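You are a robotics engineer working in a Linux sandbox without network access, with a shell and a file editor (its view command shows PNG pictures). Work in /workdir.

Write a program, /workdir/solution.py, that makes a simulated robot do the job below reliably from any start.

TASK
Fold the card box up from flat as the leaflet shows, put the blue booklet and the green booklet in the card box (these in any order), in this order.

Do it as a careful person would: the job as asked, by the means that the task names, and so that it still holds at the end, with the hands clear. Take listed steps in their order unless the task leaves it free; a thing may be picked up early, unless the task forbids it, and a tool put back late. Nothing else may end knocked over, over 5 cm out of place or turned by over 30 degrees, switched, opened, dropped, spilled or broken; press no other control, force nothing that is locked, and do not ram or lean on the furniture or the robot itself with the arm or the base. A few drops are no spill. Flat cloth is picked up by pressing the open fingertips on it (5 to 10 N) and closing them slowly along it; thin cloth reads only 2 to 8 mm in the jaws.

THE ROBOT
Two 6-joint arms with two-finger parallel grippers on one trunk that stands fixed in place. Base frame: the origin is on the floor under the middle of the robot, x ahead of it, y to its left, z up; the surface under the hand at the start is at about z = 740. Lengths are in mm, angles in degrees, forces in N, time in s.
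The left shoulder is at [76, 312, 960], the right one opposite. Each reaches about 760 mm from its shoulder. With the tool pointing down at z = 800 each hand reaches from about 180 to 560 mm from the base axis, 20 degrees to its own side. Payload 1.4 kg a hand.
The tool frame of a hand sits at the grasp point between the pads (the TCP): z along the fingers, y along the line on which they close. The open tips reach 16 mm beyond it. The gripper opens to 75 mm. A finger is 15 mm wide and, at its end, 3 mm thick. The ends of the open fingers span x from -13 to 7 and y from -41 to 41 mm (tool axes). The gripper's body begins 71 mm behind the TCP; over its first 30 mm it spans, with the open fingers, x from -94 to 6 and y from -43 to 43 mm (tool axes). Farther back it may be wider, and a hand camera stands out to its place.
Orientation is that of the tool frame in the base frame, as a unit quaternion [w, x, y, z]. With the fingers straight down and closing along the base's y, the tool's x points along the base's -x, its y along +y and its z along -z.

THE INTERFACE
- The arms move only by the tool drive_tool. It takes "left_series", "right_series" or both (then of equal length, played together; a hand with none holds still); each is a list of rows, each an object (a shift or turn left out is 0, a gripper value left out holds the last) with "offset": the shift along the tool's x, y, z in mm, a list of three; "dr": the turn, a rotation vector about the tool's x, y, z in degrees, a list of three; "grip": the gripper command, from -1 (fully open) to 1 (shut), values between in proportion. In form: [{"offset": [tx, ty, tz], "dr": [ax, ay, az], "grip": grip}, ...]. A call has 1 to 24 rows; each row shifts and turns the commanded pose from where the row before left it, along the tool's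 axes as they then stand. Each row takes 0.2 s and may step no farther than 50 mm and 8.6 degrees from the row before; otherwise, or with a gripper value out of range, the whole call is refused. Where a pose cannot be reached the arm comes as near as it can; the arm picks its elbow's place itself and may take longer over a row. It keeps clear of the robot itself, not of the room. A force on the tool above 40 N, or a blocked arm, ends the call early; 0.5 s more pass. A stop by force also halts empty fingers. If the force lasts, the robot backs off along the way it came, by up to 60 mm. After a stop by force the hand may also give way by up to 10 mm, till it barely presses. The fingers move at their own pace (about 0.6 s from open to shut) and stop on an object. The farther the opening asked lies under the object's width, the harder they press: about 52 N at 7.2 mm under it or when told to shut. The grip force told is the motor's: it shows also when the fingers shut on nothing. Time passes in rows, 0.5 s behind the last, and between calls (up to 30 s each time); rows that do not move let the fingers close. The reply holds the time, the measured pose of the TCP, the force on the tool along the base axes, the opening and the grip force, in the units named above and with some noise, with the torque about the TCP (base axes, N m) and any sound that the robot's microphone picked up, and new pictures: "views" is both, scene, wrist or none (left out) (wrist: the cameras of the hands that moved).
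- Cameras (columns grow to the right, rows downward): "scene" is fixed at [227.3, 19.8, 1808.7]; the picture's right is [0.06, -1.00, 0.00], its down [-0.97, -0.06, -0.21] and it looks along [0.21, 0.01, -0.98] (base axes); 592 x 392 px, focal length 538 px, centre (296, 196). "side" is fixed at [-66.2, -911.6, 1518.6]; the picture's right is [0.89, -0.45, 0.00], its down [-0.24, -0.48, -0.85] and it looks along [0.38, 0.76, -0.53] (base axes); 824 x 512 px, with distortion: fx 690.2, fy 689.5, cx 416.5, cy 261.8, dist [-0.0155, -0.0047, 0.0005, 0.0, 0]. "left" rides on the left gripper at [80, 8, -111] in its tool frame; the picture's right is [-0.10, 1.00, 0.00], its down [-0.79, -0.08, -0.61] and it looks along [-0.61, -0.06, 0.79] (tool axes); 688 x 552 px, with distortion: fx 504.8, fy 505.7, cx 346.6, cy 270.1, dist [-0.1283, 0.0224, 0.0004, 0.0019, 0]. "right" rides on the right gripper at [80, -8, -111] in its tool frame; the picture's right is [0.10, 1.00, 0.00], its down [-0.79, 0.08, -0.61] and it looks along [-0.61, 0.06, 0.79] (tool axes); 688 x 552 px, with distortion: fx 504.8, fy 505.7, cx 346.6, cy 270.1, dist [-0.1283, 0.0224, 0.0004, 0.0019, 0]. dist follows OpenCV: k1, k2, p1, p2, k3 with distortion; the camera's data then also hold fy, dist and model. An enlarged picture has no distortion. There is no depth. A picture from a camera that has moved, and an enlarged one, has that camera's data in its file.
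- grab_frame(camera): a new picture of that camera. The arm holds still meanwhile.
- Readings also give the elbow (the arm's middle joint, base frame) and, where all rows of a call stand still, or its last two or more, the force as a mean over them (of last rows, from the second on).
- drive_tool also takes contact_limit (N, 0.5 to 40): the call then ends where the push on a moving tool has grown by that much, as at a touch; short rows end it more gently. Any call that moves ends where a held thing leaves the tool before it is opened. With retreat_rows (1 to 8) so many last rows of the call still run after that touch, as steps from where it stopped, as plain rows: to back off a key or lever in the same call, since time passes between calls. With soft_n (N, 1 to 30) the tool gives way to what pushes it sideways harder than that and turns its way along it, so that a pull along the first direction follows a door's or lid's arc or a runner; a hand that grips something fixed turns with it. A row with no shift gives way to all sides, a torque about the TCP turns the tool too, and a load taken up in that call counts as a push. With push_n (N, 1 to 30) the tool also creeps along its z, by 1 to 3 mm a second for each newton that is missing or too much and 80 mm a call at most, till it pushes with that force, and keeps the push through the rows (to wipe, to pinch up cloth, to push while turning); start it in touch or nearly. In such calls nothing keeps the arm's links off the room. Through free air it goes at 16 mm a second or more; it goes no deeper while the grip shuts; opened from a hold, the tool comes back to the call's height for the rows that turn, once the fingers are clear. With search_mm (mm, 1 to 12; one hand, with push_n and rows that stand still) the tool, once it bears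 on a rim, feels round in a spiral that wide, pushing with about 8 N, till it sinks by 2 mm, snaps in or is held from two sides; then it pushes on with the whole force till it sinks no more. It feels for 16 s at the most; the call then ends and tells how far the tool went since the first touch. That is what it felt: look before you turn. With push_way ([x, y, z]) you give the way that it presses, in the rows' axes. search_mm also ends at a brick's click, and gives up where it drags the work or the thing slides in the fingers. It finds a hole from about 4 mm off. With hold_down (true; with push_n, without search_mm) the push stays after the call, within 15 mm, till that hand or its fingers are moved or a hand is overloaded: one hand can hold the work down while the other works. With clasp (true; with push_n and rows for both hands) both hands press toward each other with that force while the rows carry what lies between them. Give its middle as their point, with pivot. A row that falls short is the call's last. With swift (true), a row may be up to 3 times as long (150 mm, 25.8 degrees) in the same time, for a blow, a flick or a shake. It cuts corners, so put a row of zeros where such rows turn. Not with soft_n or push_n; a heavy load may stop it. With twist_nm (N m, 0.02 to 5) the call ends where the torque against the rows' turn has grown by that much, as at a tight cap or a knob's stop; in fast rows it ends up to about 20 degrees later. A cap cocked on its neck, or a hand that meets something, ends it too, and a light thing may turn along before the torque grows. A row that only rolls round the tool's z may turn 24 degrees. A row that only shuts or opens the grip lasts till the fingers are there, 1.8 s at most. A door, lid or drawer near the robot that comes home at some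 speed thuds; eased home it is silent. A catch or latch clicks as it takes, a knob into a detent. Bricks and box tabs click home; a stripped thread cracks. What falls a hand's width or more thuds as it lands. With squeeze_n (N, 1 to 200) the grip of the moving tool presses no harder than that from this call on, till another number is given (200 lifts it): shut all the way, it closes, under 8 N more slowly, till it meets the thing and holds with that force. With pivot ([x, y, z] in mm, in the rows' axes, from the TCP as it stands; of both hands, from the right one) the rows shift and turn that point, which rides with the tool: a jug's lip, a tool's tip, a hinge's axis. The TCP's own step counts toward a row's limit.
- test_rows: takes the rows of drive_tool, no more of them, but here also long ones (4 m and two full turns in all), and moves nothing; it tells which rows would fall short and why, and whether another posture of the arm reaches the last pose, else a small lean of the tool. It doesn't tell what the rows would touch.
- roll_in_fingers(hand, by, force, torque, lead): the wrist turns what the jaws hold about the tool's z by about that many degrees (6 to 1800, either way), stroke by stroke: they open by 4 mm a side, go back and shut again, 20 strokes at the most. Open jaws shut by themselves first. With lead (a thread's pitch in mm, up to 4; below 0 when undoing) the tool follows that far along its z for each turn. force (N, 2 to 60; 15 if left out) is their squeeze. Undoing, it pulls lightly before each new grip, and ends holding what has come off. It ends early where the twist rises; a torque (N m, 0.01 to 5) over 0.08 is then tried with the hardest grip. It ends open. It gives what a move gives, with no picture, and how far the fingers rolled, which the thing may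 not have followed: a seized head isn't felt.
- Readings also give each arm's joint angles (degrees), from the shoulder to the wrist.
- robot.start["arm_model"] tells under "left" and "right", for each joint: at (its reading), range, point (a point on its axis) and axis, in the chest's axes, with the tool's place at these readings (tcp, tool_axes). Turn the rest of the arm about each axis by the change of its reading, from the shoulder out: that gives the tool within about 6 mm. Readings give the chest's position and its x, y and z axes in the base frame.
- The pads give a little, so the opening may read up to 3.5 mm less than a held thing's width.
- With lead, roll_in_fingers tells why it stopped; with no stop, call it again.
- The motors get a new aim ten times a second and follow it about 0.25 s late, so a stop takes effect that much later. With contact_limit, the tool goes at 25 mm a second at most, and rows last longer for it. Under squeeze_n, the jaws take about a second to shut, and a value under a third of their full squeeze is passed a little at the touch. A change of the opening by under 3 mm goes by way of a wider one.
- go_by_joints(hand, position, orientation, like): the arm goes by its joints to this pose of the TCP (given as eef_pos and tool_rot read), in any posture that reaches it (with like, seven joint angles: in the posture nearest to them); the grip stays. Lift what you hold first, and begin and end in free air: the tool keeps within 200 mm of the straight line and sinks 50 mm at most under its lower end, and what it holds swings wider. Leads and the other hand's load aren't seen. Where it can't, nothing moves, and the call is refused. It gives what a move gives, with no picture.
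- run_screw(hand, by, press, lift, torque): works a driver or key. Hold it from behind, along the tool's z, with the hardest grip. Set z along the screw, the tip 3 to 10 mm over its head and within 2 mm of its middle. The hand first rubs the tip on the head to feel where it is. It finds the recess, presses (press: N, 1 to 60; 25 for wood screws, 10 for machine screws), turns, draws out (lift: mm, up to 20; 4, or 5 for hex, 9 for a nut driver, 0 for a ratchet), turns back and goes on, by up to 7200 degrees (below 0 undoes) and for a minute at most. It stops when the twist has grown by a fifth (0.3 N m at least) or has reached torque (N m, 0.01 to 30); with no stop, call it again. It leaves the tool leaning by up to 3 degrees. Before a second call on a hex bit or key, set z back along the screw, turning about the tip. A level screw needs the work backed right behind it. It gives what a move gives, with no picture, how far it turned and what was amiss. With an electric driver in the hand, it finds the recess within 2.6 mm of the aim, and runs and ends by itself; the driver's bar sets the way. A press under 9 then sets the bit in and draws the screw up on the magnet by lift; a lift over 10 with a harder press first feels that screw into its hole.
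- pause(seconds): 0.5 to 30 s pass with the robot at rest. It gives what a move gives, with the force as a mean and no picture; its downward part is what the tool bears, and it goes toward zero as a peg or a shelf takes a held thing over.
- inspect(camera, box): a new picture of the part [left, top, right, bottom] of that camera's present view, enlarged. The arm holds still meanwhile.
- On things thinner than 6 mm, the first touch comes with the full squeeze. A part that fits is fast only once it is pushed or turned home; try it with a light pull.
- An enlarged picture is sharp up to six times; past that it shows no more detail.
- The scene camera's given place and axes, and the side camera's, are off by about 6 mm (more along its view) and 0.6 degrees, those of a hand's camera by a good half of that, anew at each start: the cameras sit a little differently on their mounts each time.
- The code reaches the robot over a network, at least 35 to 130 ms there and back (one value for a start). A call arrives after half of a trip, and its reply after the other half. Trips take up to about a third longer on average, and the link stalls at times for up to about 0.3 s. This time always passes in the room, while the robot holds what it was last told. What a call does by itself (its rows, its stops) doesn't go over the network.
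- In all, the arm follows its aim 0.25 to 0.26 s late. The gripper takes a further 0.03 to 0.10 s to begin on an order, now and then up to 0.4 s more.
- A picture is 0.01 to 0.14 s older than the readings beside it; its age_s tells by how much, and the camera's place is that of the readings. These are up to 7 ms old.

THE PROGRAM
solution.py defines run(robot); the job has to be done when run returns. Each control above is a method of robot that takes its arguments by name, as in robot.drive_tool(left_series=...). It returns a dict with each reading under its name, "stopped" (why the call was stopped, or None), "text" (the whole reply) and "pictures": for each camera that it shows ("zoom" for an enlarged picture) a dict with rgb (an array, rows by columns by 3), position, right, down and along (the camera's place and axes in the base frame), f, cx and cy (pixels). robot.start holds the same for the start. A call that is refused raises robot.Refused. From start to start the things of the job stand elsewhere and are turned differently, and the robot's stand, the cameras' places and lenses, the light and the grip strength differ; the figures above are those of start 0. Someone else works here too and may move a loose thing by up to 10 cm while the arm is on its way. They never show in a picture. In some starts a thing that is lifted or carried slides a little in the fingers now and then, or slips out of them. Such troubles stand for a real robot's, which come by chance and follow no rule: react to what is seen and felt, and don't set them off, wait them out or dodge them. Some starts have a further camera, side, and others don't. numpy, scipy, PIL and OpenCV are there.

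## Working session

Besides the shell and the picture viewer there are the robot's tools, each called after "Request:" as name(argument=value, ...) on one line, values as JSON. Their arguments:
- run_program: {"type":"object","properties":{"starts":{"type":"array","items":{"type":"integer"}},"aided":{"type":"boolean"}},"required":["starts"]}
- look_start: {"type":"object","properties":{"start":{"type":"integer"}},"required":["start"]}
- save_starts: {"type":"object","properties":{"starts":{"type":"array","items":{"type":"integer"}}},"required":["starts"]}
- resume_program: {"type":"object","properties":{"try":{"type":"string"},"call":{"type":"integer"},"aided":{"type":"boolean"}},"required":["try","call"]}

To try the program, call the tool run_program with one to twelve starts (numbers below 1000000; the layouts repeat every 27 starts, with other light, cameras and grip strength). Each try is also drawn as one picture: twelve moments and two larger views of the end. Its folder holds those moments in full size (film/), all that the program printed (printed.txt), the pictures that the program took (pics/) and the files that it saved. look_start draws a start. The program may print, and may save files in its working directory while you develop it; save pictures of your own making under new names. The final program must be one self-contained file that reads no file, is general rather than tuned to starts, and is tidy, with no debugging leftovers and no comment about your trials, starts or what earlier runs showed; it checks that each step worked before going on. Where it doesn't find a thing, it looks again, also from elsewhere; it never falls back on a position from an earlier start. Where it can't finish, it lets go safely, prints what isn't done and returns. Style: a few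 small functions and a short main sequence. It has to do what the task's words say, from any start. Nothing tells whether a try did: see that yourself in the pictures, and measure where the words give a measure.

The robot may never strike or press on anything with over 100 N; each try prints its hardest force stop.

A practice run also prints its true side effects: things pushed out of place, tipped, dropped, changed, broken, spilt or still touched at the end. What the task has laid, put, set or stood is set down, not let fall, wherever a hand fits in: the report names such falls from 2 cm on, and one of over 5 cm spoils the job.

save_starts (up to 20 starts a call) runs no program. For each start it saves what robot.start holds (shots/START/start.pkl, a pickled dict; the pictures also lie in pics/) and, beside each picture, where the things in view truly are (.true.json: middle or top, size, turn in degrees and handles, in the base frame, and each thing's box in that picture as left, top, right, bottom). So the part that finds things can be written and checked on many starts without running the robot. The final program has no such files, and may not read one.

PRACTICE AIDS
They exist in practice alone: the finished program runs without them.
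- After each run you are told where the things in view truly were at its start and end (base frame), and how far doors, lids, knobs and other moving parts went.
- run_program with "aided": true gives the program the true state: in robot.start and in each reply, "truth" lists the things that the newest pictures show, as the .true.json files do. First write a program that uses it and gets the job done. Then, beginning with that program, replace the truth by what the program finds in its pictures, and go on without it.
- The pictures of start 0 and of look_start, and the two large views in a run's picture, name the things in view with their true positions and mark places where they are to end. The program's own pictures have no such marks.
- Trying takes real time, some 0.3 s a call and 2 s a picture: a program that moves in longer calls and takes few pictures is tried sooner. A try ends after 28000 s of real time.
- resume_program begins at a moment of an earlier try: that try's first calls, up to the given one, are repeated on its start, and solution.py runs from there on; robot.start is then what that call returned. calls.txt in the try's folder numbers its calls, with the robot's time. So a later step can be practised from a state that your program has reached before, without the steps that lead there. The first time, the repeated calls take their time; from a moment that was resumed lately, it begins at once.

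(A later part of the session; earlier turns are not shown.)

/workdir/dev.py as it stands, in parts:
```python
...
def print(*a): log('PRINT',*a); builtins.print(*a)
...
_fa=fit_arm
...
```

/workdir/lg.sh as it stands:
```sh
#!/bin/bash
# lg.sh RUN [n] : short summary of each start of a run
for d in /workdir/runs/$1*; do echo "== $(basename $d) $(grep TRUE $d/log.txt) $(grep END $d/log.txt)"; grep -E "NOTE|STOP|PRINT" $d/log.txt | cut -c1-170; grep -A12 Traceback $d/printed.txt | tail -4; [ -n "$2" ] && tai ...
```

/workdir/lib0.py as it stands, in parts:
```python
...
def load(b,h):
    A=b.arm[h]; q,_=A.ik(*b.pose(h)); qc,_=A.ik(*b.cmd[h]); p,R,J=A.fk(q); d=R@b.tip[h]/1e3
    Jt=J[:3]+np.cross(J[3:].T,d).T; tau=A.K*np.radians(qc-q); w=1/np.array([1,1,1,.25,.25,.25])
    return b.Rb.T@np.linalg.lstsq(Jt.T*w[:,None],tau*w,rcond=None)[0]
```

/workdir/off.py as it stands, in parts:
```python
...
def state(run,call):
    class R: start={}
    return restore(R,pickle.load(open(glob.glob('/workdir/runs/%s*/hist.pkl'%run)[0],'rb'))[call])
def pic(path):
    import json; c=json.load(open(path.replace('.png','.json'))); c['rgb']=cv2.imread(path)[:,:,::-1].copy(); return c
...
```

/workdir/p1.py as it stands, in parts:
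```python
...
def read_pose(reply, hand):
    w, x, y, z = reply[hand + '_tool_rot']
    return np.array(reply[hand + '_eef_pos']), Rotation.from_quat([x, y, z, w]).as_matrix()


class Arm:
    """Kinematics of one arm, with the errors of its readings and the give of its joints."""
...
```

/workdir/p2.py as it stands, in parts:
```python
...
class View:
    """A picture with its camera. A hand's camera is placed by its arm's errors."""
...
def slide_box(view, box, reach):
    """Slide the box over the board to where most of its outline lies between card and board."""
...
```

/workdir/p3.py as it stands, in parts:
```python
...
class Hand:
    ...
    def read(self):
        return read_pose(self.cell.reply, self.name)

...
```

View /workdir/runs/067_start8/film.png

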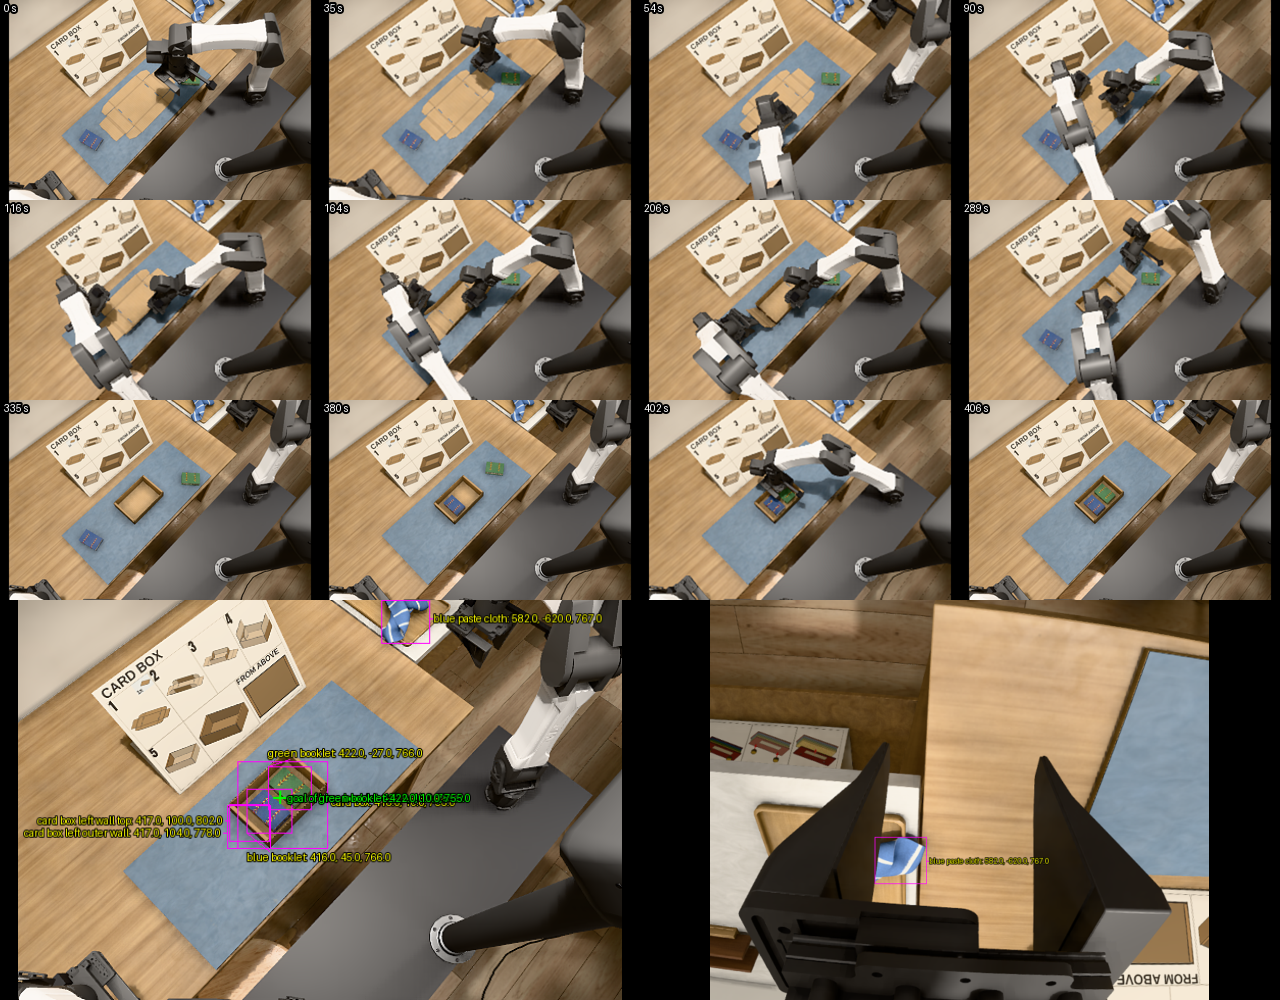

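Request:
run_program(starts=[9,10,11,12,14], aided=true)

```text
start 9: the program ran to its end; ended at 385 s after 249 calls; force stops 0; side effects: none; picture: runs/068_start9/film.png
truly, at the start (base frame, mm): card box middle [421.0, 20.0, 753.0], turned -90.0 degrees; blue booklet middle [419.0, 356.0, 763.0], turned 74.0 degrees; card box inside top [425.0, 20.0, 755.0], turned -90.0 degrees; green booklet middle [367.0, -311.0, 763.0], turned 91.0 degrees; card box left front ear middle [336.0, 136.0, 753.0], turned to 0.0 degrees (shut 90.0, open 0.0); card box right front ear middle [336.0, -97.0, 753.0], turned to 0.0 degrees (shut 90.0, open 0.0); card box right wall top middle [421.0, -125.0, 753.0], turned to 0.0 degrees (shut 90.0, open 0.0); card box right inner wall middle [421.0, -152.0, 753.0], turned to 0.0 degrees (shut 90.0, open 0.0); card box right outer wall middle [421.0, -98.0, 753.0], turned to 0.0 degrees (shut 90.0, open 0.0); card box left outer wall middle [420.0, 137.0, 753.0], turned to 0.0 degrees (shut 90.0, open 0.0); card box left wall top middle [420.0, 165.0, 753.0], turned to 0.0 degrees (shut 90.0, open 0.0); card box left inner wall middle [420.0, 191.0, 753.0], turned to 0.0 degrees (shut 90.0, open 0.0); card box front wall middle [335.0, 20.0, 753.0], turned to 0.0 degrees (shut 90.0, open 0.0); blue work board middle [411.0, 20.0, 746.0], turned -90.0 degrees; card box right back ear middle [505.0, -97.0, 753.0], turned to 0.0 degrees (shut 90.0, open 0.0); card box left back ear middle [505.0, 137.0, 753.0], turned to 0.0 degrees (shut 90.0, open 0.0)
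truly, at the end (base frame, mm): card box middle [370.0, 5.0, 753.0], turned -89.0 degrees; blue booklet middle [372.0, 41.0, 766.0], turned 91.0 degrees; card box inside top [374.0, 5.0, 755.0], turned -89.0 degrees; green booklet middle [371.0, -30.0, 766.0], turned 91.0 degrees; blue paste cloth middle [582.0, -620.0, 767.0], its own corners [[643.0, -620.0, 755.0], [602.0, -696.0, 746.0], [651.0, -654.0, 746.0], [542.0, -529.0, 741.0]], 20% lying open; card box right wall top middle [371.0, -85.0, 802.0], turned to 80.1 degrees (shut 90.0, open 0.0); card box left wall top middle [369.0, 95.0, 802.0], turned to 79.9 degrees (shut 90.0, open 0.0); card box right front ear middle [337.0, -86.0, 776.0], turned to 89.5 degrees (shut 90.0, open 0.0); card box right outer wall middle [371.0, -89.0, 778.0], turned to 89.5 degrees (shut 90.0, open 0.0); card box left front ear middle [334.0, 94.0, 776.0], turned to 89.5 degrees (shut 90.0, open 0.0); card box left outer wall middle [369.0, 98.0, 778.0], turned to 89.5 degrees (shut 90.0, open 0.0); card box right inner wall middle [371.0, -82.0, 779.0], turned to 98.9 degrees (shut 90.0, open 0.0); card box left inner wall middle [369.0, 91.0, 779.0], turned to 99.2 degrees (shut 90.0, open 0.0)
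truly, parts that move: card box left front ear turns from 90 (shut) to 0 (open) degrees: 0 at the start, 0 to 154.2 on the way, 89.5 at the end; card box right front ear turns from 90 (shut) to 0 (open) degrees: 0 at the start, 0 to 158.4 on the way, 89.5 at the end; card box right wall top turns from 90 (shut) to 0 (open) degrees: 0 at the start, 0 to 99.9 on the way, 80.1 at the end; card box right inner wall turns from 90 (shut) to 0 (open) degrees: 0 at the start, 0 to 110.1 on the way, 98.9 at the end; card box right outer wall turns from 90 (shut) to 0 (open) degrees: 0 at the start, 0 to 90.6 on the way, 89.5 at the end; card box left outer wall turns from 90 (shut) to 0 (open) degrees: 0 at the start, 0 to 90.6 on the way, 89.5 at the end; card box left wall top turns from 90 (shut) to 0 (open) degrees: 0 at the start, 0 to 99.5 on the way, 79.9 at the end; card box left inner wall turns from 90 (shut) to 0 (open) degrees: 0 at the start, 0 to 111.8 on the way, 99.2 at the end

start 10: the program ran to its end; ended at 387 s after 257 calls; force stops 0; side effects: none; picture: runs/068_start10/film.png
truly, at the start (base frame, mm): card box middle [462.0, 23.0, 753.0], turned -90.0 degrees; blue booklet middle [504.0, 341.0, 763.0], turned -124.0 degrees; card box inside top [466.0, 23.0, 755.0], turned -90.0 degrees; green booklet middle [402.0, -260.0, 763.0], turned 87.0 degrees; card box right front ear middle [378.0, -94.0, 753.0], turned to 0.0 degrees (shut 90.0, open 0.0); card box front wall middle [376.0, 23.0, 753.0], turned to 0.0 degrees (shut 90.0, open 0.0); card box right outer wall middle [462.0, -95.0, 753.0], turned to 0.0 degrees (shut 90.0, open 0.0); card box right wall top middle [462.0, -122.0, 753.0], turned to 0.0 degrees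 (shut 90.0, open 0.0); card box right inner wall middle [462.0, -149.0, 753.0], turned to 0.0 degrees (shut 90.0, open 0.0); blue work board middle [452.0, 23.0, 746.0], turned -90.0 degrees; card box right back ear middle [546.0, -94.0, 753.0], turned to 0.0 degrees (shut 90.0, open 0.0); card box left front ear middle [378.0, 140.0, 753.0], turned to 0.0 degrees (shut 90.0, open 0.0); card box back wall middle [548.0, 23.0, 753.0], turned to 0.0 degrees (shut 90.0, open 0.0); card box left outer wall middle [462.0, 141.0, 753.0], turned to 0.0 degrees (shut 90.0, open 0.0); card box left wall top middle [462.0, 168.0, 753.0], turned to 0.0 degrees (shut 90.0, open 0.0); card box left inner wall middle [462.0, 195.0, 753.0], turned to 0.0 degrees (shut 90.0, open 0.0)
truly, at the end (base frame, mm): card box middle [387.0, 18.0, 753.0], turned -90.0 degrees; blue booklet middle [389.0, 55.0, 766.0], turned -90.0 degrees; card box inside top [391.0, 18.0, 755.0], turned -90.0 degrees; green booklet middle [391.0, -18.0, 766.0], turned 90.0 degrees; card box left wall top middle [387.0, 108.0, 802.0], turned to 80.5 degrees (shut 90.0, open 0.0); card box left front ear middle [352.0, 108.0, 777.0], turned to 89.5 degrees (shut 90.0, open 0.0); card box left outer wall middle [387.0, 111.0, 778.0], turned to 89.5 degrees (shut 90.0, open 0.0); blue paste cloth middle [632.0, -620.0, 767.0], its own corners [[694.0, -620.0, 755.0], [652.0, -696.0, 746.0], [701.0, -654.0, 746.0], [592.0, -529.0, 741.0]], 20% lying open; card box left inner wall middle [387.0, 104.0, 779.0], turned to 98.5 degrees (shut 90.0, open 0.0); card box left back ear middle [422.0, 108.0, 777.0], turned to 89.5 degrees (shut 90.0, open 0.0)
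truly, parts that move: card box right front ear turns from 90 (shut) to 0 (open) degrees: 0 at the start, 0 to 158.8 on the way, 89.5 at the end; card box front wall turns from 90 (shut) to 0 (open) degrees: 0 at the start, 0 to 93.9 on the way, 89.1 at the end; card box right outer wall turns from 90 (shut) to 0 (open) degrees: 0 at the start, 0 to 90.6 on the way, 89.5 at the end; card box right wall top turns from 90 (shut) to 0 (open) degrees: 0 at the start, 0 to 99.9 on the way, 81 at the end; card box right inner wall turns from 90 (shut) to 0 (open) degrees: 0 at the start, 0 to 109.6 on the way, 98 at the end; card box right back ear turns from 90 (shut) to 0 (open) degrees: 0 at the start, -29.2 to 159.1 on the way, 89.5 at the end; card box left front ear turns from 90 (shut) to 0 (open) degrees: 0 at the start, 0 to 156.6 on the way, 89.5 at the end; card box back wall turns from 90 (shut) to 0 (open) degrees: 0 at the start, 0 to 149.1 on the way, 88.9 at the end

start 11: the program ran to its end; ended at 377 s after 251 calls; force stops 0; side effects: none; picture: runs/068_start11/film.png
truly, at the start (base frame, mm): card box middle [419.0, 9.0, 753.0], turned -90.0 degrees; blue booklet middle [484.0, 273.0, 763.0], turned 151.0 degrees; card box inside top [423.0, 9.0, 755.0], turned -90.0 degrees; green booklet middle [436.0, -246.0, 763.0], turned -66.0 degrees; card box right front ear middle [335.0, -108.0, 753.0], turned to 0.0 degrees (shut 90.0, open 0.0); card box left front ear middle [334.0, 126.0, 753.0], turned to 0.0 degrees (shut 90.0, open 0.0); card box front wall middle [333.0, 9.0, 753.0], turned to 0.0 degrees (shut 90.0, open 0.0); card box right outer wall middle [419.0, -108.0, 753.0], turned to 0.0 degrees (shut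 90.0, open 0.0); card box right wall top middle [419.0, -135.0, 753.0], turned to 0.0 degrees (shut 90.0, open 0.0); card box left outer wall middle [418.0, 127.0, 753.0], turned to 0.0 degrees (shut 90.0, open 0.0); card box right inner wall middle [419.0, -162.0, 753.0], turned to 0.0 degrees (shut 90.0, open 0.0); card box left wall top middle [418.0, 154.0, 753.0], turned to 0.0 degrees (shut 90.0, open 0.0); card box left inner wall middle [418.0, 181.0, 753.0], turned to 0.0 degrees (shut 90.0, open 0.0); blue work board middle [409.0, 9.0, 746.0], turned -90.0 degrees; card box right back ear middle [503.0, -107.0, 753.0], turned to 0.0 degrees (shut 90.0, open 0.0); card box left back ear middle [502.0, 127.0, 753.0], turned to 0.0 degrees (shut 90.0, open 0.0)
truly, at the end (base frame, mm): card box middle [363.0, 4.0, 753.0], turned -88.0 degrees; blue booklet middle [366.0, 40.0, 766.0], turned 93.0 degrees; card box inside top [367.0, 4.0, 755.0], turned -88.0 degrees; green booklet middle [368.0, -32.0, 766.0], turned -89.0 degrees; blue paste cloth middle [582.0, -620.0, 767.0], its own corners [[643.0, -620.0, 755.0], [602.0, -696.0, 746.0], [651.0, -654.0, 746.0], [542.0, -529.0, 741.0]], 20% lying open; card box left wall top middle [360.0, 95.0, 802.0], turned to 81.0 degrees (shut 90.0, open 0.0); card box left front ear middle [326.0, 93.0, 776.0], turned to 89.5 degrees (shut 90.0, open 0.0); card box left outer wall middle [360.0, 98.0, 778.0], turned to 89.5 degrees (shut 90.0, open 0.0); card box left inner wall middle [361.0, 91.0, 779.0], turned to 98.1 degrees (shut 90.0, open 0.0); card box right wall top middle [366.0, -86.0, 802.0], turned to 80.9 degrees (shut 90.0, open 0.0); card box left back ear middle [396.0, 95.0, 777.0], turned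 to 89.5 degrees (shut 90.0, open 0.0); card box right front ear middle [331.0, -87.0, 776.0], turned to 89.5 degrees (shut 90.0, open 0.0); card box right outer wall middle [366.0, -89.0, 778.0], turned to 89.5 degrees (shut 90.0, open 0.0)
truly, parts that move: card box right front ear turns from 90 (shut) to 0 (open) degrees: 0 at the start, 0 to 157.8 on the way, 89.5 at the end; card box left front ear turns from 90 (shut) to 0 (open) degrees: 0 at the start, 0 to 156.3 on the way, 89.5 at the end; card box front wall turns from 90 (shut) to 0 (open) degrees: 0 at the start, 0 to 93.5 on the way, 89.9 at the end; card box right outer wall turns from 90 (shut) to 0 (open) degrees: 0 at the start, 0 to 90.6 on the way, 89.5 at the end; card box right wall top turns from 90 (shut) to 0 (open) degrees: 0 at the start, 0 to 99.5 on the way, 80.9 at the end; card box left outer wall turns from 90 (shut) to 0 (open) degrees: 0 at the start, 0 to 90.6 on the way, 89.5 at the end; card box right inner wall turns from 90 (shut) to 0 (open) degrees: 0 at the start, 0 to 108 on the way, 98.2 at the end; card box left wall top turns from 90 (shut) to 0 (open) degrees: 0 at the start, 0 to 99.5 on the way, 81 at the end

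start 12: the program ran to its end; ended at 396 s after 263 calls; force stops 0; side effects: none; picture: runs/068_start12/film.png
truly, at the start (base frame, mm): card box middle [416.0, 41.0, 753.0], turned -90.0 degrees; blue booklet middle [439.0, 364.0, 763.0], turned -132.0 degrees; card box inside top [420.0, 41.0, 755.0], turned -90.0 degrees; green booklet middle [310.0, -243.0, 763.0], turned 154.0 degrees; card box right front ear middle [331.0, -75.0, 753.0], turned to 0.0 degrees (shut 90.0, open 0.0); card box front wall middle [331.0, 41.0, 753.0], turned to 0.0 degrees (shut 90.0, open 0.0); card box right outer wall middle [416.0, -77.0, 753.0], turned to 0.0 degrees (shut 90.0, open 0.0); card box right wall top middle [415.0, -104.0, 753.0], turned to 0.0 degrees (shut 90.0, open 0.0); card box right inner wall middle [415.0, -131.0, 753.0], turned to 0.0 degrees (shut 90.0, open 0.0); blue work board middle [406.0, 41.0, 746.0], turned -90.0 degrees; card box right back ear middle [500.0, -76.0, 753.0], turned to 0.0 degrees (shut 90.0, open 0.0); card box left front ear middle [332.0, 158.0, 753.0], turned to 0.0 degrees (shut 90.0, open 0.0); card box back wall middle [502.0, 40.0, 753.0], turned to 0.0 degrees (shut 90.0, open 0.0); card box left outer wall middle [417.0, 158.0, 753.0], turned to 0.0 degrees (shut 90.0, open 0.0); card box left wall top middle [417.0, 186.0, 753.0], turned to 0.0 degrees (shut 90.0, open 0.0); card box left inner wall middle [417.0, 213.0, 753.0], turned to 0.0 degrees (shut 90.0, open 0.0)
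truly, at the end (base frame, mm): card box middle [385.0, 32.0, 753.0], turned -88.0 degrees; blue booklet middle [387.0, 69.0, 766.0], turned -88.0 degrees; card box inside top [389.0, 33.0, 755.0], turned -88.0 degrees; green booklet middle [388.0, -5.0, 766.0], turned 92.0 degrees; blue paste cloth middle [582.0, -620.0, 767.0], its own corners [[644.0, -620.0, 755.0], [602.0, -696.0, 746.0], [651.0, -654.0, 746.0], [542.0, -529.0, 741.0]], 20% lying open; card box left wall top middle [381.0, 123.0, 802.0], turned to 80.3 degrees (shut 90.0, open 0.0); card box left front ear middle [347.0, 121.0, 777.0], turned to 89.5 degrees (shut 90.0, open 0.0); card box left outer wall middle [381.0, 126.0, 778.0], turned to 89.5 degrees (shut 90.0, open 0.0); card box left inner wall middle [382.0, 119.0, 779.0], turned to 98.7 degrees (shut 90.0, open 0.0); card box left back ear middle [417.0, 124.0, 778.0], turned to 89.5 degrees (shut 90.0, open 0.0)
truly, parts that move: card box right front ear turns from 90 (shut) to 0 (open) degrees: 0 at the start, 0 to 159.9 on the way, 89.5 at the end; card box front wall turns from 90 (shut) to 0 (open) degrees: 0 at the start, 0 to 93.3 on the way, 89.3 at the end; card box right outer wall turns from 90 (shut) to 0 (open) degrees: 0 at the start, 0 to 90.6 on the way, 89.5 at the end; card box right wall top turns from 90 (shut) to 0 (open) degrees: 0 at the start, 0 to 99.7 on the way, 80.7 at the end; card box right inner wall turns from 90 (shut) to 0 (open) degrees: 0 at the start, 0 to 109.6 on the way, 98.3 at the end; card box right back ear turns from 90 (shut) to 0 (open) degrees: 0 at the start, -15.2 to 156.8 on the way, 89.5 at the end; card box left front ear turns from 90 (shut) to 0 (open) degrees: 0 at the start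, 0 to 157.2 on the way, 89.5 at the end; card box back wall turns from 90 (shut) to 0 (open) degrees: 0 at the start, 0 to 143.7 on the way, 86.7 at the end
Trying to calibrate the left arm: the left camera does not agree with the scene camera

start 14: the program ran to its end; ended at 389 s after 252 calls; force stops 0; side effects: none; picture: runs/068_start14/film.png
truly, at the start (base frame, mm): card box middle [417.0, 10.0, 753.0], turned -91.0 degrees; blue booklet middle [483.0, 354.0, 762.0], turned 148.0 degrees; card box inside top [421.0, 10.0, 755.0], turned -91.0 degrees; green booklet middle [421.0, -287.0, 763.0], turned -85.0 degrees; card box right front ear middle [331.0, -105.0, 753.0], turned to 0.0 degrees (shut 90.0, open 0.0); card box right outer wall middle [416.0, -107.0, 753.0], turned to 0.0 degrees (shut 90.0, open 0.0); card box right wall top middle [415.0, -135.0, 753.0], turned to 0.0 degrees (shut 90.0, open 0.0); card box right inner wall middle [415.0, -161.0, 753.0], turned to 0.0 degrees (shut 90.0, open 0.0); card box front wall middle [332.0, 12.0, 753.0], turned to -0.0 degrees (shut 90.0, open 0.0); blue work board middle [407.0, 10.0, 746.0], turned -91.0 degrees; card box right back ear middle [500.0, -108.0, 753.0], turned to 0.0 degrees (shut 90.0, open 0.0); card box back wall middle [503.0, 9.0, 753.0], turned to -0.0 degrees (shut 90.0, open 0.0); card box left front ear middle [335.0, 128.0, 753.0], turned to 0.0 degrees (shut 90.0, open 0.0); card box left outer wall middle [419.0, 128.0, 753.0], turned to 0.0 degrees (shut 90.0, open 0.0); card box left wall top middle [419.0, 155.0, 753.0], turned to 0.0 degrees (shut 90.0, open 0.0); card box left back ear middle [503.0, 126.0, 753.0], turned to 0.0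 degrees (shut 90.0, open 0.0)
truly, at the end (base frame, mm): card box middle [406.0, 11.0, 753.0], turned -91.0 degrees; blue booklet middle [411.0, 47.0, 766.0], turned 86.0 degrees; card box inside top [410.0, 11.0, 755.0], turned -91.0 degrees; green booklet middle [407.0, -27.0, 766.0], turned -91.0 degrees; blue paste cloth middle [582.0, -620.0, 767.0], its own corners [[643.0, -620.0, 755.0], [602.0, -696.0, 746.0], [651.0, -654.0, 746.0], [542.0, -529.0, 741.0]], 20% lying open; card box left wall top middle [408.0, 101.0, 802.0], turned to 81.7 degrees (shut 90.0, open 0.0); card box left front ear middle [373.0, 102.0, 777.0], turned to 89.5 degrees (shut 90.0, open 0.0); card box left outer wall middle [408.0, 105.0, 778.0], turned to 89.4 degrees (shut 90.0, open 0.0); card box right wall top middle [403.0, -79.0, 802.0], turned to 81.5 degrees (shut 90.0, open 0.0); card box left inner wall middle [408.0, 97.0, 779.0], turned to 97.4 degrees (shut 90.0, open 0.0); card box right front ear middle [368.0, -78.0, 777.0], turned to 89.5 degrees (shut 90.0, open 0.0)
truly, parts that move: card box right front ear turns from 90 (shut) to 0 (open) degrees: 0 at the start, 0 to 162.4 on the way, 89.5 at the end; card box right outer wall turns from 90 (shut) to 0 (open) degrees: 0 at the start, 0 to 90.6 on the way, 89.4 at the end; card box right wall top turns from 90 (shut) to 0 (open) degrees: 0 at the start, 0 to 99.6 on the way, 81.5 at the end; card box right inner wall turns from 90 (shut) to 0 (open) degrees: 0 at the start, 0 to 111.9 on the way, 97.5 at the end; card box front wall turns from 90 (shut) to 0 (open) degrees: -0 at the start, -0 to 92.3 on the way, 88.5 at the end; card box right back ear turns from 90 (shut) to 0 (open) degrees: 0 at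 the start, -15.9 to 157.7 on the way, 89.5 at the end; card box back wall turns from 90 (shut) to 0 (open) degrees: -0 at the start, -0 to 143.9 on the way, 86 at the end; card box left front ear turns from 90 (shut) to 0 (open) degrees: 0 at the start, 0 to 157.8 on the way, 89.5 at the end
```

```bash
cd /workdir; ./lg.sh 068 | grep -v "STOP"
```

```text
== 068_start10 TRUE [462 23 753] END 257  [2 37 13] [4 -36 13]
   NOTE 135 stopped in row 1 (left hand): the held thing left the tool; the commanded pose is now the measured one
   NOTE 136 stopped in row 1 (left hand): the held thing left the tool; the commanded pose is now the measured one
   NOTE 140 heard: click, click
   NOTE 189 stopped in row 3 (right hand): the held thing left the tool; the commanded pose is now the measured one
   NOTE 203 heard: click, click
== 068_start11 TRUE [419 9 753] END 251  [3 36 13] [5 -36 13]
   NOTE 139 heard: click, click
   NOTE 195 heard: click, click
== 068_start12 TRUE [416 41 753] END 263  [2 37 13] [3 -37 13]
PRINT Trying to calibrate the left arm: the left camera does not agree with the scene camera
   NOTE 150 heard: click, click
   NOTE 202 stopped in row 4 (right hand): the held thing left the tool; the commanded pose is now the measured one
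   NOTE 207 heard: click, click
== 068_start14 TRUE [417 10 753] END 252  [5 36 13] [1 -38 13]
   NOTE 134 heard: click, click
   NOTE 183 stopped in row 3 (right hand): the held thing left the tool; the commanded pose is now the measured one
   NOTE 187 stopped in row 3 (right hand): the held thing left the tool; the commanded pose is now the measured one
   NOTE 194 right hand out of reach, approached as far as the arm can: row 1 (row 1: the arm can't take that pose from this posture; short by 0.0 mm and 3.0 degre
   NOTE 198 heard: click, click
== 068_start9 TRUE [421 20 753] END 249  [2 36 13] [1 -35 13]
   NOTE 132 stopped in row 2 (left hand): the held thing left the tool; the commanded pose is now the measured one
   NOTE 137 heard: click, click
   NOTE 193 heard: click, click
```

```bash
cd /workdir; grep -n -B14 -A8 "PRINT" runs/068_start12/log.txt | cut -c1-170; echo; grep -n -B6 -A12 "out of reach" runs/068_start14/log.txt | cut -c1-170
```

```text
3-3 FIT n [476, 476]  [422.3 46.6 -0.3] 
4-TRUE [416 41 753]
5-4 calibrate:13 r [-22 146 112] e [0 -4 2] op75.0  box[0 0 0]
6-7 calibrate:13 r [-46 99 61] e [1 -1 1] op75.0  box[0 0 0]
7-10 calibrate:13 r [-23 111 109] e [-1 1 -1] op75.0  box[0 0 0]
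8-13 calibrate:13 r [-42 61 88] e [0 1 -2] op75.0  box[0 0 0]
9-16 calibrate:13 r [-23 111 71] e [0 1 1] op75.0  box[0 0 0]
10-19 calibrate:17 r [-22 40 20] e [0 0 2] op0.2  box[0 0 0]
11-20 calibrate:18 r [-28 47 3] e [-6 7 0] op0.2  box[0 0 0]
12-ARM [65, 123, 152, 139, 160] [-0.1 -0.8 2.1 1.2 2.6 2.6 18.6 11.5 0.1 2.4 1.4 -3.2 0.1 -0.2 -0.2] touch 0.0>0.0
13-21 calibrate:20 r [-23 199 127] e [0 -1 -3] op0.2  box[0 0 0]
14-22 park:4 r [-154 528 188] e [1 1 0] op0.2  box[0 0 0]
15-23 FIT n [477, 476]  [422.3 46.7 -0.3] box[0.3 -0.2 0]
16-24 calibrate:13 l [-24 146 112] e [-1 -4 2] op74.8  box[0 -0.1 0]
17:PRINT Trying to calibrate the left arm: the left camera does not agree with the scene camera
18-27 park:4 l [-159 434 187] e [1 2 -1] op74.8  box[0 -0.1 0]
19-28 FIT n [477, 476]  [422.3 46.7 -0.3] box[0.3 -0.2 0]
20-29 calibrate:13 l [-20 148 115] e [2 -2 5] op74.8  box[0 0 0]
21-32 calibrate:13 l [-47 100 62] e [0 0 2] op74.8  box[0 0 0]
22-35 calibrate:13 l [-23 111 109] e [0 1 -1] op74.8  box[0 0 0]
23-38 calibrate:13 l [-42 61 89] e [1 1 -1] op74.8  box[0 0 0]
24-41 calibrate:13 l [-23 110 71] e [-1 0 1] op74.8  box[0 0 0]
25-44 calibrate:17 l [-21 41 19] e [1 1 1] op0.1  box[0 0 0]

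166-188 roll_flap:7 r [-24 81 23] e [1 -2 -3] op25.8 row88 rwt86 riw77 box[1.7 2.1 0.2]
167-189 roll_flap:8 r [-23 82 21] e [2 -5 -5] op25.8  box[1.7 2.1 0.2]
168-190 roll_flap:9 r op8.7 row90 rwt68 riw111 box[1.7 2.1 0.2]
169-191 roll_flap:14 r [-21 84 20] e [4 -6 -1] op9.6 rwt71 riw108 box[3.7 5.1 0.2]
170-192 roll_flap:14 r [-17 80 19] e [8 -10 -1] op12.4 rwt76 riw104 box[6.7 8.1 1.2]
171-193 roll_flap:15 r [-21 83 6] e [1 0 2] op11.9  box[6.7 8.1 1.2]
172:   NOTE 194 right hand out of reach, approached as far as the arm can: row 1 (row 1: the arm can't take that pose from this posture; short by 0.0 mm and 3.0 degre
173-194 roll_flap:16 r op21.4 riw102 box[6.7 6.1 1.2]
174-195 roll_flap:17 r [-27 88 91] e [-2 0 -9] op21.4  box[5.7 6.1 1.2]
175-196 press_rid:3 r [-9 87 103] e [1 1 -2] op21.4  box[5.7 3.1 1.2]
176-197 press_rid:4 r [-10 85 65] e [0 -1 3] op0.3  box[5.7 3.1 1.2]
177-   NOTE 198 heard: click, click
178-198 press_rid:7 r [-11 88 51] e [-1 2 -1] op0.3 rwt81 riw97 box[5.7 4.1 0.2]
179-199 press_rid:8 r [-12 87 101] e [-2 1 -4] op0.3  box[5.7 3.1 0.2]
180-200 withdraw:8 r op28.1  box[5.7 3.1 0.2]
181-201 withdraw:11 r [-18 119 132] e [-1 1 -1] op28.1 bw86 box[5.7 3.1 0.2]
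182-202 park:4 r [-110 489 185] e [0 1 -3] op28.1  box[5.7 3.1 0.2]
183-203 withdraw:5 l [-61 36 24] e [1 -1 2] op2.0  box[3.7 2.1 0.2]
184-204 withdraw:8 l op29.8  box[3.7 2.1 0.2]
```

```bash
cd /workdir; sed -n 150,168p runs/068_start14/log.txt | cut -c1-150; echo; grep -h ARM runs/06[678]*/log.txt | cut -c1-130; ls runs/068_start12/pics | head -20
```

```text
173 steady:5 l [-67 38 22] e [-3 1 -1] op2.0  box[-1.3 -0.1 -0.8]
174 sweep_fla:11 r [-25 134 72] e [0 -1 0] op0.0 row54 box[-0.3 -0.9 -0.8]
175 sweep_fla:14 r [-25 134 76] e [0 -1 4] op49.8 row58 rwt5 riw4 box[-0.3 0.1 -0.8]
176 sweep_fla:15 r [-26 95 85] e [-1 -1 2] op49.8 row85 rbe88 box[-0.3 0.1 -0.8]
177 steady:5 l [-65 36 22] e [-3 -1 0] op2.0 fw89 liw97 box[-0.3 0.1 -0.8]
178 sweep_fla:19 r [-26 78 82] e [-1 0 0] op49.8 row90 rwt13 riw10 box[-0.3 0.5 -0.8]
179 sweep_fla:19 r [-26 65 73] e [-1 0 2] op49.9 rwt37 riw13 box[-0.3 0.5 -0.8]
180 crease_fl:5 r [-25 92 36] e [0 -4 3] op42.1 rwt50 box[-0.3 0.5 -0.8]
181 crease_fl:5 r [-25 92 36] e [0 -4 3] op34.5 rwt57 riw10 box[-0.3 0.5 -0.8]
182 crease_fl:5 r [-25 92 35] e [0 -4 2] op27.7 rwt66 box[-0.3 0.4 0.2]
   NOTE 183 stopped in row 3 (right hand): the held thing left the tool; the commanded pose is now the measured one
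   STOP 183 stopped in row 3 (right hand): the held thing left the tool; the comma
184 crease_fl:5 r [-24 93 27] e [1 -3 -3] op24.2 rwt95 riw12 box[0.7 0.4 -0.8]
186 roll_flap:5 r [-25 92 22] e [0 -4 -4] op38.3 rwt99 riw25 box[0.7 2.1 0.2]
   NOTE 187 stopped in row 3 (right hand): the held thing left the tool; the commanded pose is now the measured one
   STOP 187 stopped in row 3 (right hand): the held thing left the tool; the comma
188 roll_flap:7 r [-24 81 23] e [1 -2 -3] op25.8 row88 rwt86 riw77 box[1.7 2.1 0.2]
189 roll_flap:8 r [-23 82 21] e [2 -5 -5] op25.8  box[1.7 2.1 0.2]
190 roll_flap:9 r op8.7 row90 rwt68 riw111 box[1.7 2.1 0.2]

ARM [78, 96, 149, 118, 150] [-0.3 -0.2 0.7 0 0.7 0.2 3.5 8.7 0.1 4 5.5 -4.1 0.3 0.1 -0.2] touch 0.0>0.0
ARM [77, 97, 149, 118, 147] [0.4 -0.5 1.4 -0.4 0.2 -2.4 9.2 4.8 0 -1.3 2.4 2.1 0 0.1 0.2] touch -1.9>-1.0
ARM [153, 145, 179, 145, 101] [-0.3 -1.4 2.4 -2.3 1.1 -1.3 -15.3 -2.6 0.1 -1.2 0.3 -4.2 -0.3 0.6 0.5] touch 1.7>1.0
ARM [154, 157, 171, 134, 175] [-0.4 -1.1 1.9 -3.5 -1 0.6 -20.6 -7.8 0 -3.6 0 5.8 -0.1 -0.3 -0.1] touch 0.5>0.2
ARM [63, 94, 137, 118, 147] [-0.2 0 1.4 2.7 -1 -1.4 26.8 3.1 0 -0.2 4.5 -7.5 -0.1 0.1 0] touch -0.0>-0.0
ARM [83, 101, 164, 124, 157] [-0.5 -0.3 1.4 1 1.2 -1 13.8 -3.4 0 -4 2.5 -8.3 0.3 0.1 0.3] touch -1.4>-0.7
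ARM [85, 118, 129, 141, 163] [-0.4 -0.3 1.5 1.9 0.2 -0.5 14 7.6 0 0 2.6 -11.5 -0.2 -0.1 -0.1] touch -0.5>-0.4
ARM [70, 120, 122, 140, 141] [-0.7 -0.7 3 2.5 -0.1 -1.4 26.4 0.1 0 -6.1 6.3 -1.3 0 -0.2 0.2] touch -2.3>-1.4
ARM [133, 180, 146, 187, 147] [-0.5 -1.5 2.5 -4.1 -0.1 0.4 -3.5 18.8 0 5.4 -2 -2.1 -0.1 0.4 0.1] touch 0.5>0.3
ARM [143, 163, 153, 185, 140] [-0.5 -1.1 1.3 -4.9 0.7 -1.2 -12.4 9.6 0 -1.5 2.5 -2.3 0 -0.3 -0.2] touch 1.0>0.5
ARM [122, 185, 157, 166, 143] [-0.4 -1 1.5 -3 2.5 -2.2 -15.9 5.1 0.1 2.6 -3.3 5.7 -0.1 0.6 0.3] touch 1.8>1.2
ARM [104, 179, 149, 185, 147] [1.7 -0.4 0.5 -1.9 2.7 2.8 -5.2 -4.7 -0.1 -1.8 0.6 3.3 -0.2 -0.1 -0.1] touch -0.7>-0.4
ARM [109, 175, 165, 192, 147] [0.3 -1 1.5 -2.5 2.5 1.9 -1.8 0.9 0.1 0.4 -0.3 -4.4 0.2 -0.1 0] touch 0.6>0.4
ARM [144, 159, 157, 187, 151] [-0.2 -0.5 1.3 0 0.3 -3.4 8.7 -9 0 1.6 -0.1 -4.6 -0.4 -0.1 -0.1] touch -0.5>-0.3
ARM [97, 121, 131, 140, 163] [-0.2 -0.5 1.8 1.6 0.2 -0.4 14.5 6.5 -0.1 -0.1 2.8 -11.1 -0.2 -0.1 -0.1] touch -0.4>-0.3
ARM [63, 122, 112, 139, 131] [-0.6 -1.2 3.7 2.3 -0.2 -1.4 28.8 -0.1 0 -5.9 6.4 -1.2 0 -0.1 0.2] touch -1.4>-0.8
ARM [139, 183, 176, 191, 151] [0.4 -1.3 1.9 -3.2 2.2 0 1.2 2 0.1 3.8 -3.2 -6.4 0 0.7 0.3] touch 1.2>0.8
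ARM [118, 174, 158, 188, 148] [-0.7 -0.7 1.3 -2 0.1 2 3.8 -5.9 0 -0.3 1 -3.4 0 0 0] touch 0.0>-0.0
ARM [91, 126, 151, 143, 162] [-0.8 -0.4 0.8 0.1 0.2 -1.7 2.5 11.6 0 3.6 0.4 -2.6 -0.3 0.2 -0.1] touch 0.4>0.2
ARM [100, 124, 149, 144, 163] [-0.5 -1.2 1.5 -5.2 -1.3 -1.6 -14.4 3.5 0.1 -4.1 -1.1 -0.9 0.2 -0.3 0] touch 0.4>0.2
ARM [65, 123, 152, 139, 160] [-0.1 -0.8 2.1 1.2 2.6 2.6 18.6 11.5 0.1 2.4 1.4 -3.2 0.1 -0.2 -0.2] touch 0.0>0.0
ARM [85, 126, 158, 146, 165] [-0.1 -0.9 1.9 -0.3 1 5.3 13.6 4.5 0 -2.6 -1.6 0.2 0.2 -0.4 -0.3] touch -0.4>-0.2
ARM [78, 123, 142, 126, 153] [0.3 -0.6 0.9 0.3 2.4 2.9 -14.9 0.7 0.1 4.4 -0.6 5.4 -0.4 0.1 -0.1] touch 0.4>0.2
ARM [65, 126, 129, 124, 154] [-0.1 -0.1 0.8 1.3 -0.8 0.9 -6.8 -4.5 -0.1 0 0.3 4.5 -0.2 0.1 0] touch -1.6>-0.9
ARM [61, 114, 152, 141, 142] [-0.2 -0.6 2.6 1.9 2.5 -3.7 16.4 3.3 0 2.3 0.8 2.7 0.1 0.1 -0.1] touch -1.5>-0.9
ARM [83, 118, 150, 141, 168] [0.8 -0.7 1.3 -0.9 3.1 2.8 1.1 -10.9 0.1 1.6 1.7 -4.7 0.2 -0.2 -0.3] touch -0.5>-0.2
000_left.json
000_left.png
000_right.json
000_right.png
000_scene.json
000_scene.png
000_side.json
000_side.png
003_scene.json
003_scene.png
006_right.json
006_right.png
010_right.json
010_right.png
014_right.json
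014_right.png
018_right.json
018_right.png
021_right.json
021_right.png
```

```bash
cd /workdir; ls runs/068_start12/pics | grep png | sed -n 9,16p; python3 - <<'E'
import cv2,glob,numpy as np
f=sorted(glob.glob('/workdir/runs/068_start12/pics/*_left.png'))[1:3]+sorted(glob.glob('/workdir/runs/068_start12/pics/*_right.png'))[1:2]
print(f)
cv2.imwrite('/workdir/view/a.png',np.hstack([cv2.resize(cv2.imread(x),None,fx=.55,fy=.55) for x in f]))
E
```

```text
018_right.png
021_right.png
028_scene.png
031_left.png
034_scene.png
037_left.png
041_left.png
045_left.png
['/workdir/runs/068_start12/pics/031_left.png', '/workdir/runs/068_start12/pics/037_left.png', '/workdir/runs/068_start12/pics/006_right.png']
```

View /workdir/view/a.png

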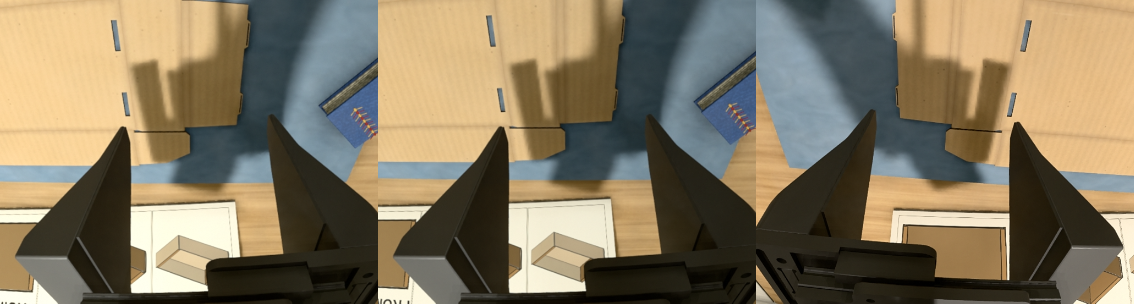

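```bash
cd /workdir; cat off.py; cat t10.py; cat runs/068_start12/pics/031_left.json | head -c 900; echo; sed -n 25,30p runs/068_start12/calls.txt | cut -c1-200; ls runs/068_start12
```

```text
import os,sys,glob; os.chdir('/tmp')
for f in ('p1','p2','p3','p4','dev'): exec(open('/workdir/%s.py'%f).read())
import builtins; print=builtins.print; log=lambda *a:None
def state(run,call):
    class R: start={}
    return restore(R,pickle.load(open(glob.glob('/workdir/runs/%s*/hist.pkl'%run)[0],'rb'))[call])
def pic(path):
    import json; c=json.load(open(path.replace('.png','.json'))); c['rgb']=cv2.imread(path)[:,:,::-1].copy(); return c
def views(run):
    for d in sorted(glob.glob('/workdir/runs/%s*'%run)):
        P=[p for p in sorted(glob.glob(d+'/pics/*.png')) if '/000_' not in p]
        for n,k,place,axes,box,tr in pickle.load(open(d+'/views.pkl','rb')):
            def mk(p=P[k-1],place=place,axes=axes):
                v=View(pic(p)); v.place,v.axes=place,axes; return v
            yield d.split('/')[-1],n,P[k-1].split('_')[-1][:-4],mk,box,tr
exec(open('/workdir/off.py').read())
def draw(v,box,col=(255,0,0)):
    im=v.picture['rgb'].copy()
    for i,(o,_) in enumerate(PANELS):
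        c=np.c_[o,np.full(len(o),MID)]; ring=np.linspace(c,np.roll(c,-1,0),8,axis=1).reshape(-1,3)
        cv2.polylines(im,[v.project(folded(box,i,ring)).astype(np.int32)],True,col,1)
    return im
if __name__=='__main__':
    ims=[]
    for a in sys.argv[1:]:
        r,k=a.split(':')
        for run,n,cam,mk,box,tr in views(r):
            if n==int(k):
                v=mk()
                if isinstance(box,dict): im=draw(v,box)
                else:
                    im=v.picture['rgb'].copy(); f=_fc(v,*box)
                    if f:
                        R=turn(0,0,f[1]); pts=f[0]+np.array([[28,43,0],[-28,43,0],[-28,-43,0],[28,-43,0]])@R.T
                        cv2.polylines(im,[v.project(pts).astype(np.int32)],True,(255,0,0),1)
                ims.append(cv2.resize(im,(int(im.shape[1]*480/im.shape[0]),480))); break
    cv2.imwrite('/workdir/view/a.png',np.hstack(ims)[:,:,::-1])
{"position": [324.3, 203.6, 991.2], "right": [0.106, 0.9943, -0.0104], "down": [0.7845, -0.0772, 0.6153], "along": [0.611, -0.0734, -0.7882], "f": 504.8, "cx": 346.6, "cy": 270.1, "fy": 505.7, "dist": [-0.1283, 0.0224, 0.0004, 0.0019, 0], "model": "radial", "age_s": 0.037}
25 41.9 s pause
26 42.0 s grab_frame
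27 43.9 s go_by_joints
28 44.0 s grab_frame
29 47.0 s drive_tool
30 48.0 s pause
calls.txt
film
film.png
hist.pkl
log.txt
pics
printed.txt
solution.py
views.pkl
```

```bash
cd /workdir; ls shots | wc -l; cat > t13.py <<'E'
exec(open('/workdir/off.py').read())
def sets(pattern):
    for d in sorted(glob.glob('/workdir/runs/'+pattern)):
        n=d.split('start')[-1]
        if not os.path.exists('/workdir/shots/%s/start.pkl'%n): continue
        S=pickle.load(open('/workdir/shots/%s/start.pkl'%n,'rb')); c=state(d.split('/')[-1],4)
        for h in ('right','left'):
            p0=S['pictures'][h]; P,R=read_pose(S,h); mp=R.T@(np.array(p0['position'])-P); mR=R.T@np.array([p0['right'],p0['down'],p0['along']]).T
            fs=[f for f in sorted(glob.glob(d+'/pics/*_%s.png'%h)) if '/000_' not in f][:6]
            out=[]
            for f in fs:
                p=pic(f); A=np.array([p['right'],p['down'],p['along']]).T; Rt=Rotation.from_matrix(A@mR.T).as_matrix(); out.append((p,(np.array(p['position'])-Rt@mp,Rt)))
            yield d.split('/')[-1],h,Arm(S,h),c.box,out
if __name__=='__main__':
    for name,h,arm,box,out in sets('068_start12'):
        for k in range(6 if h=='left' else 5):
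            arm.error=np.zeros(15); v=View(out[k][0],arm,out[k][1]); s=slide_box(v,box,72)
            print(name,h,k,'slide',round(s['x']-box['x']),round(s['y']-box['y']),_fa(arm,[v],box),arm.error)
E
python3 t13.py
```

```text
40
068_start12 right 0 slide -4 8 [80] [-0.2 0.4 -0.1 0.8 2.5 2.1 5 6.6 0 0.4 0.4 0.3 0 -0.1 0]
068_start12 right 1 slide 24 72 [97] [0 -0.5 -0.2 2.9 3.1 2.5 3.6 3.7 0 0.7 0.4 -0.7 0 -0.1 0]
068_start12 right 2 slide -12 48 [152] [-0.5 0.3 -0.2 1.9 3 2.4 6.4 8.1 0 -0.4 0.6 0 0.1 0 0.1]
068_start12 right 3 slide 4 72 [144] [-1 0.7 -0.1 1.9 2.1 1.8 5.4 4.9 0 -0.5 0.2 1.2 0.1 0 0.1]
068_start12 right 4 slide 16 72 [161] [-0.5 0.4 -0.2 2.3 2.5 2 7.7 3.8 0 -0.5 0.4 0.4 0.1 0 0.1]
068_start12 left 0 slide -12 40 [30] [1.7 1.4 -0.3 -2.8 -2.3 2 4.8 -14.9 0 -0.9 -0.1 4.3 0 0 0]
068_start12 left 1 slide -12 40 [31] [1.7 1.2 -0.3 -2.5 -2.5 1.9 4 -14.5 0 -0.8 -0.1 3.8 0 0 0]
068_start12 left 2 slide 16 -20 [97] [-1.3 -0.5 0.2 1.6 0.7 3.7 -1.9 -2 0 -0.4 0.1 -1.3 0 0 0]
068_start12 left 3 slide -24 -36 [159] [-1.6 0.5 0.3 0.5 1 3.7 0.7 -0.6 0 0 0 0.4 0 0 -0.1]
068_start12 left 4 slide -4 -60 [145] [-1.7 0.8 0.4 0.8 -0.1 3.6 4.1 1.6 0 0.1 -0.3 -0.1 0 0 -0.1]
068_start12 left 5 slide -4 -68 [159] [-1.4 0.6 0.1 1.6 0.6 3.1 5.5 0.8 0 0.3 0.1 -0.6 0 0 -0.1]
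```

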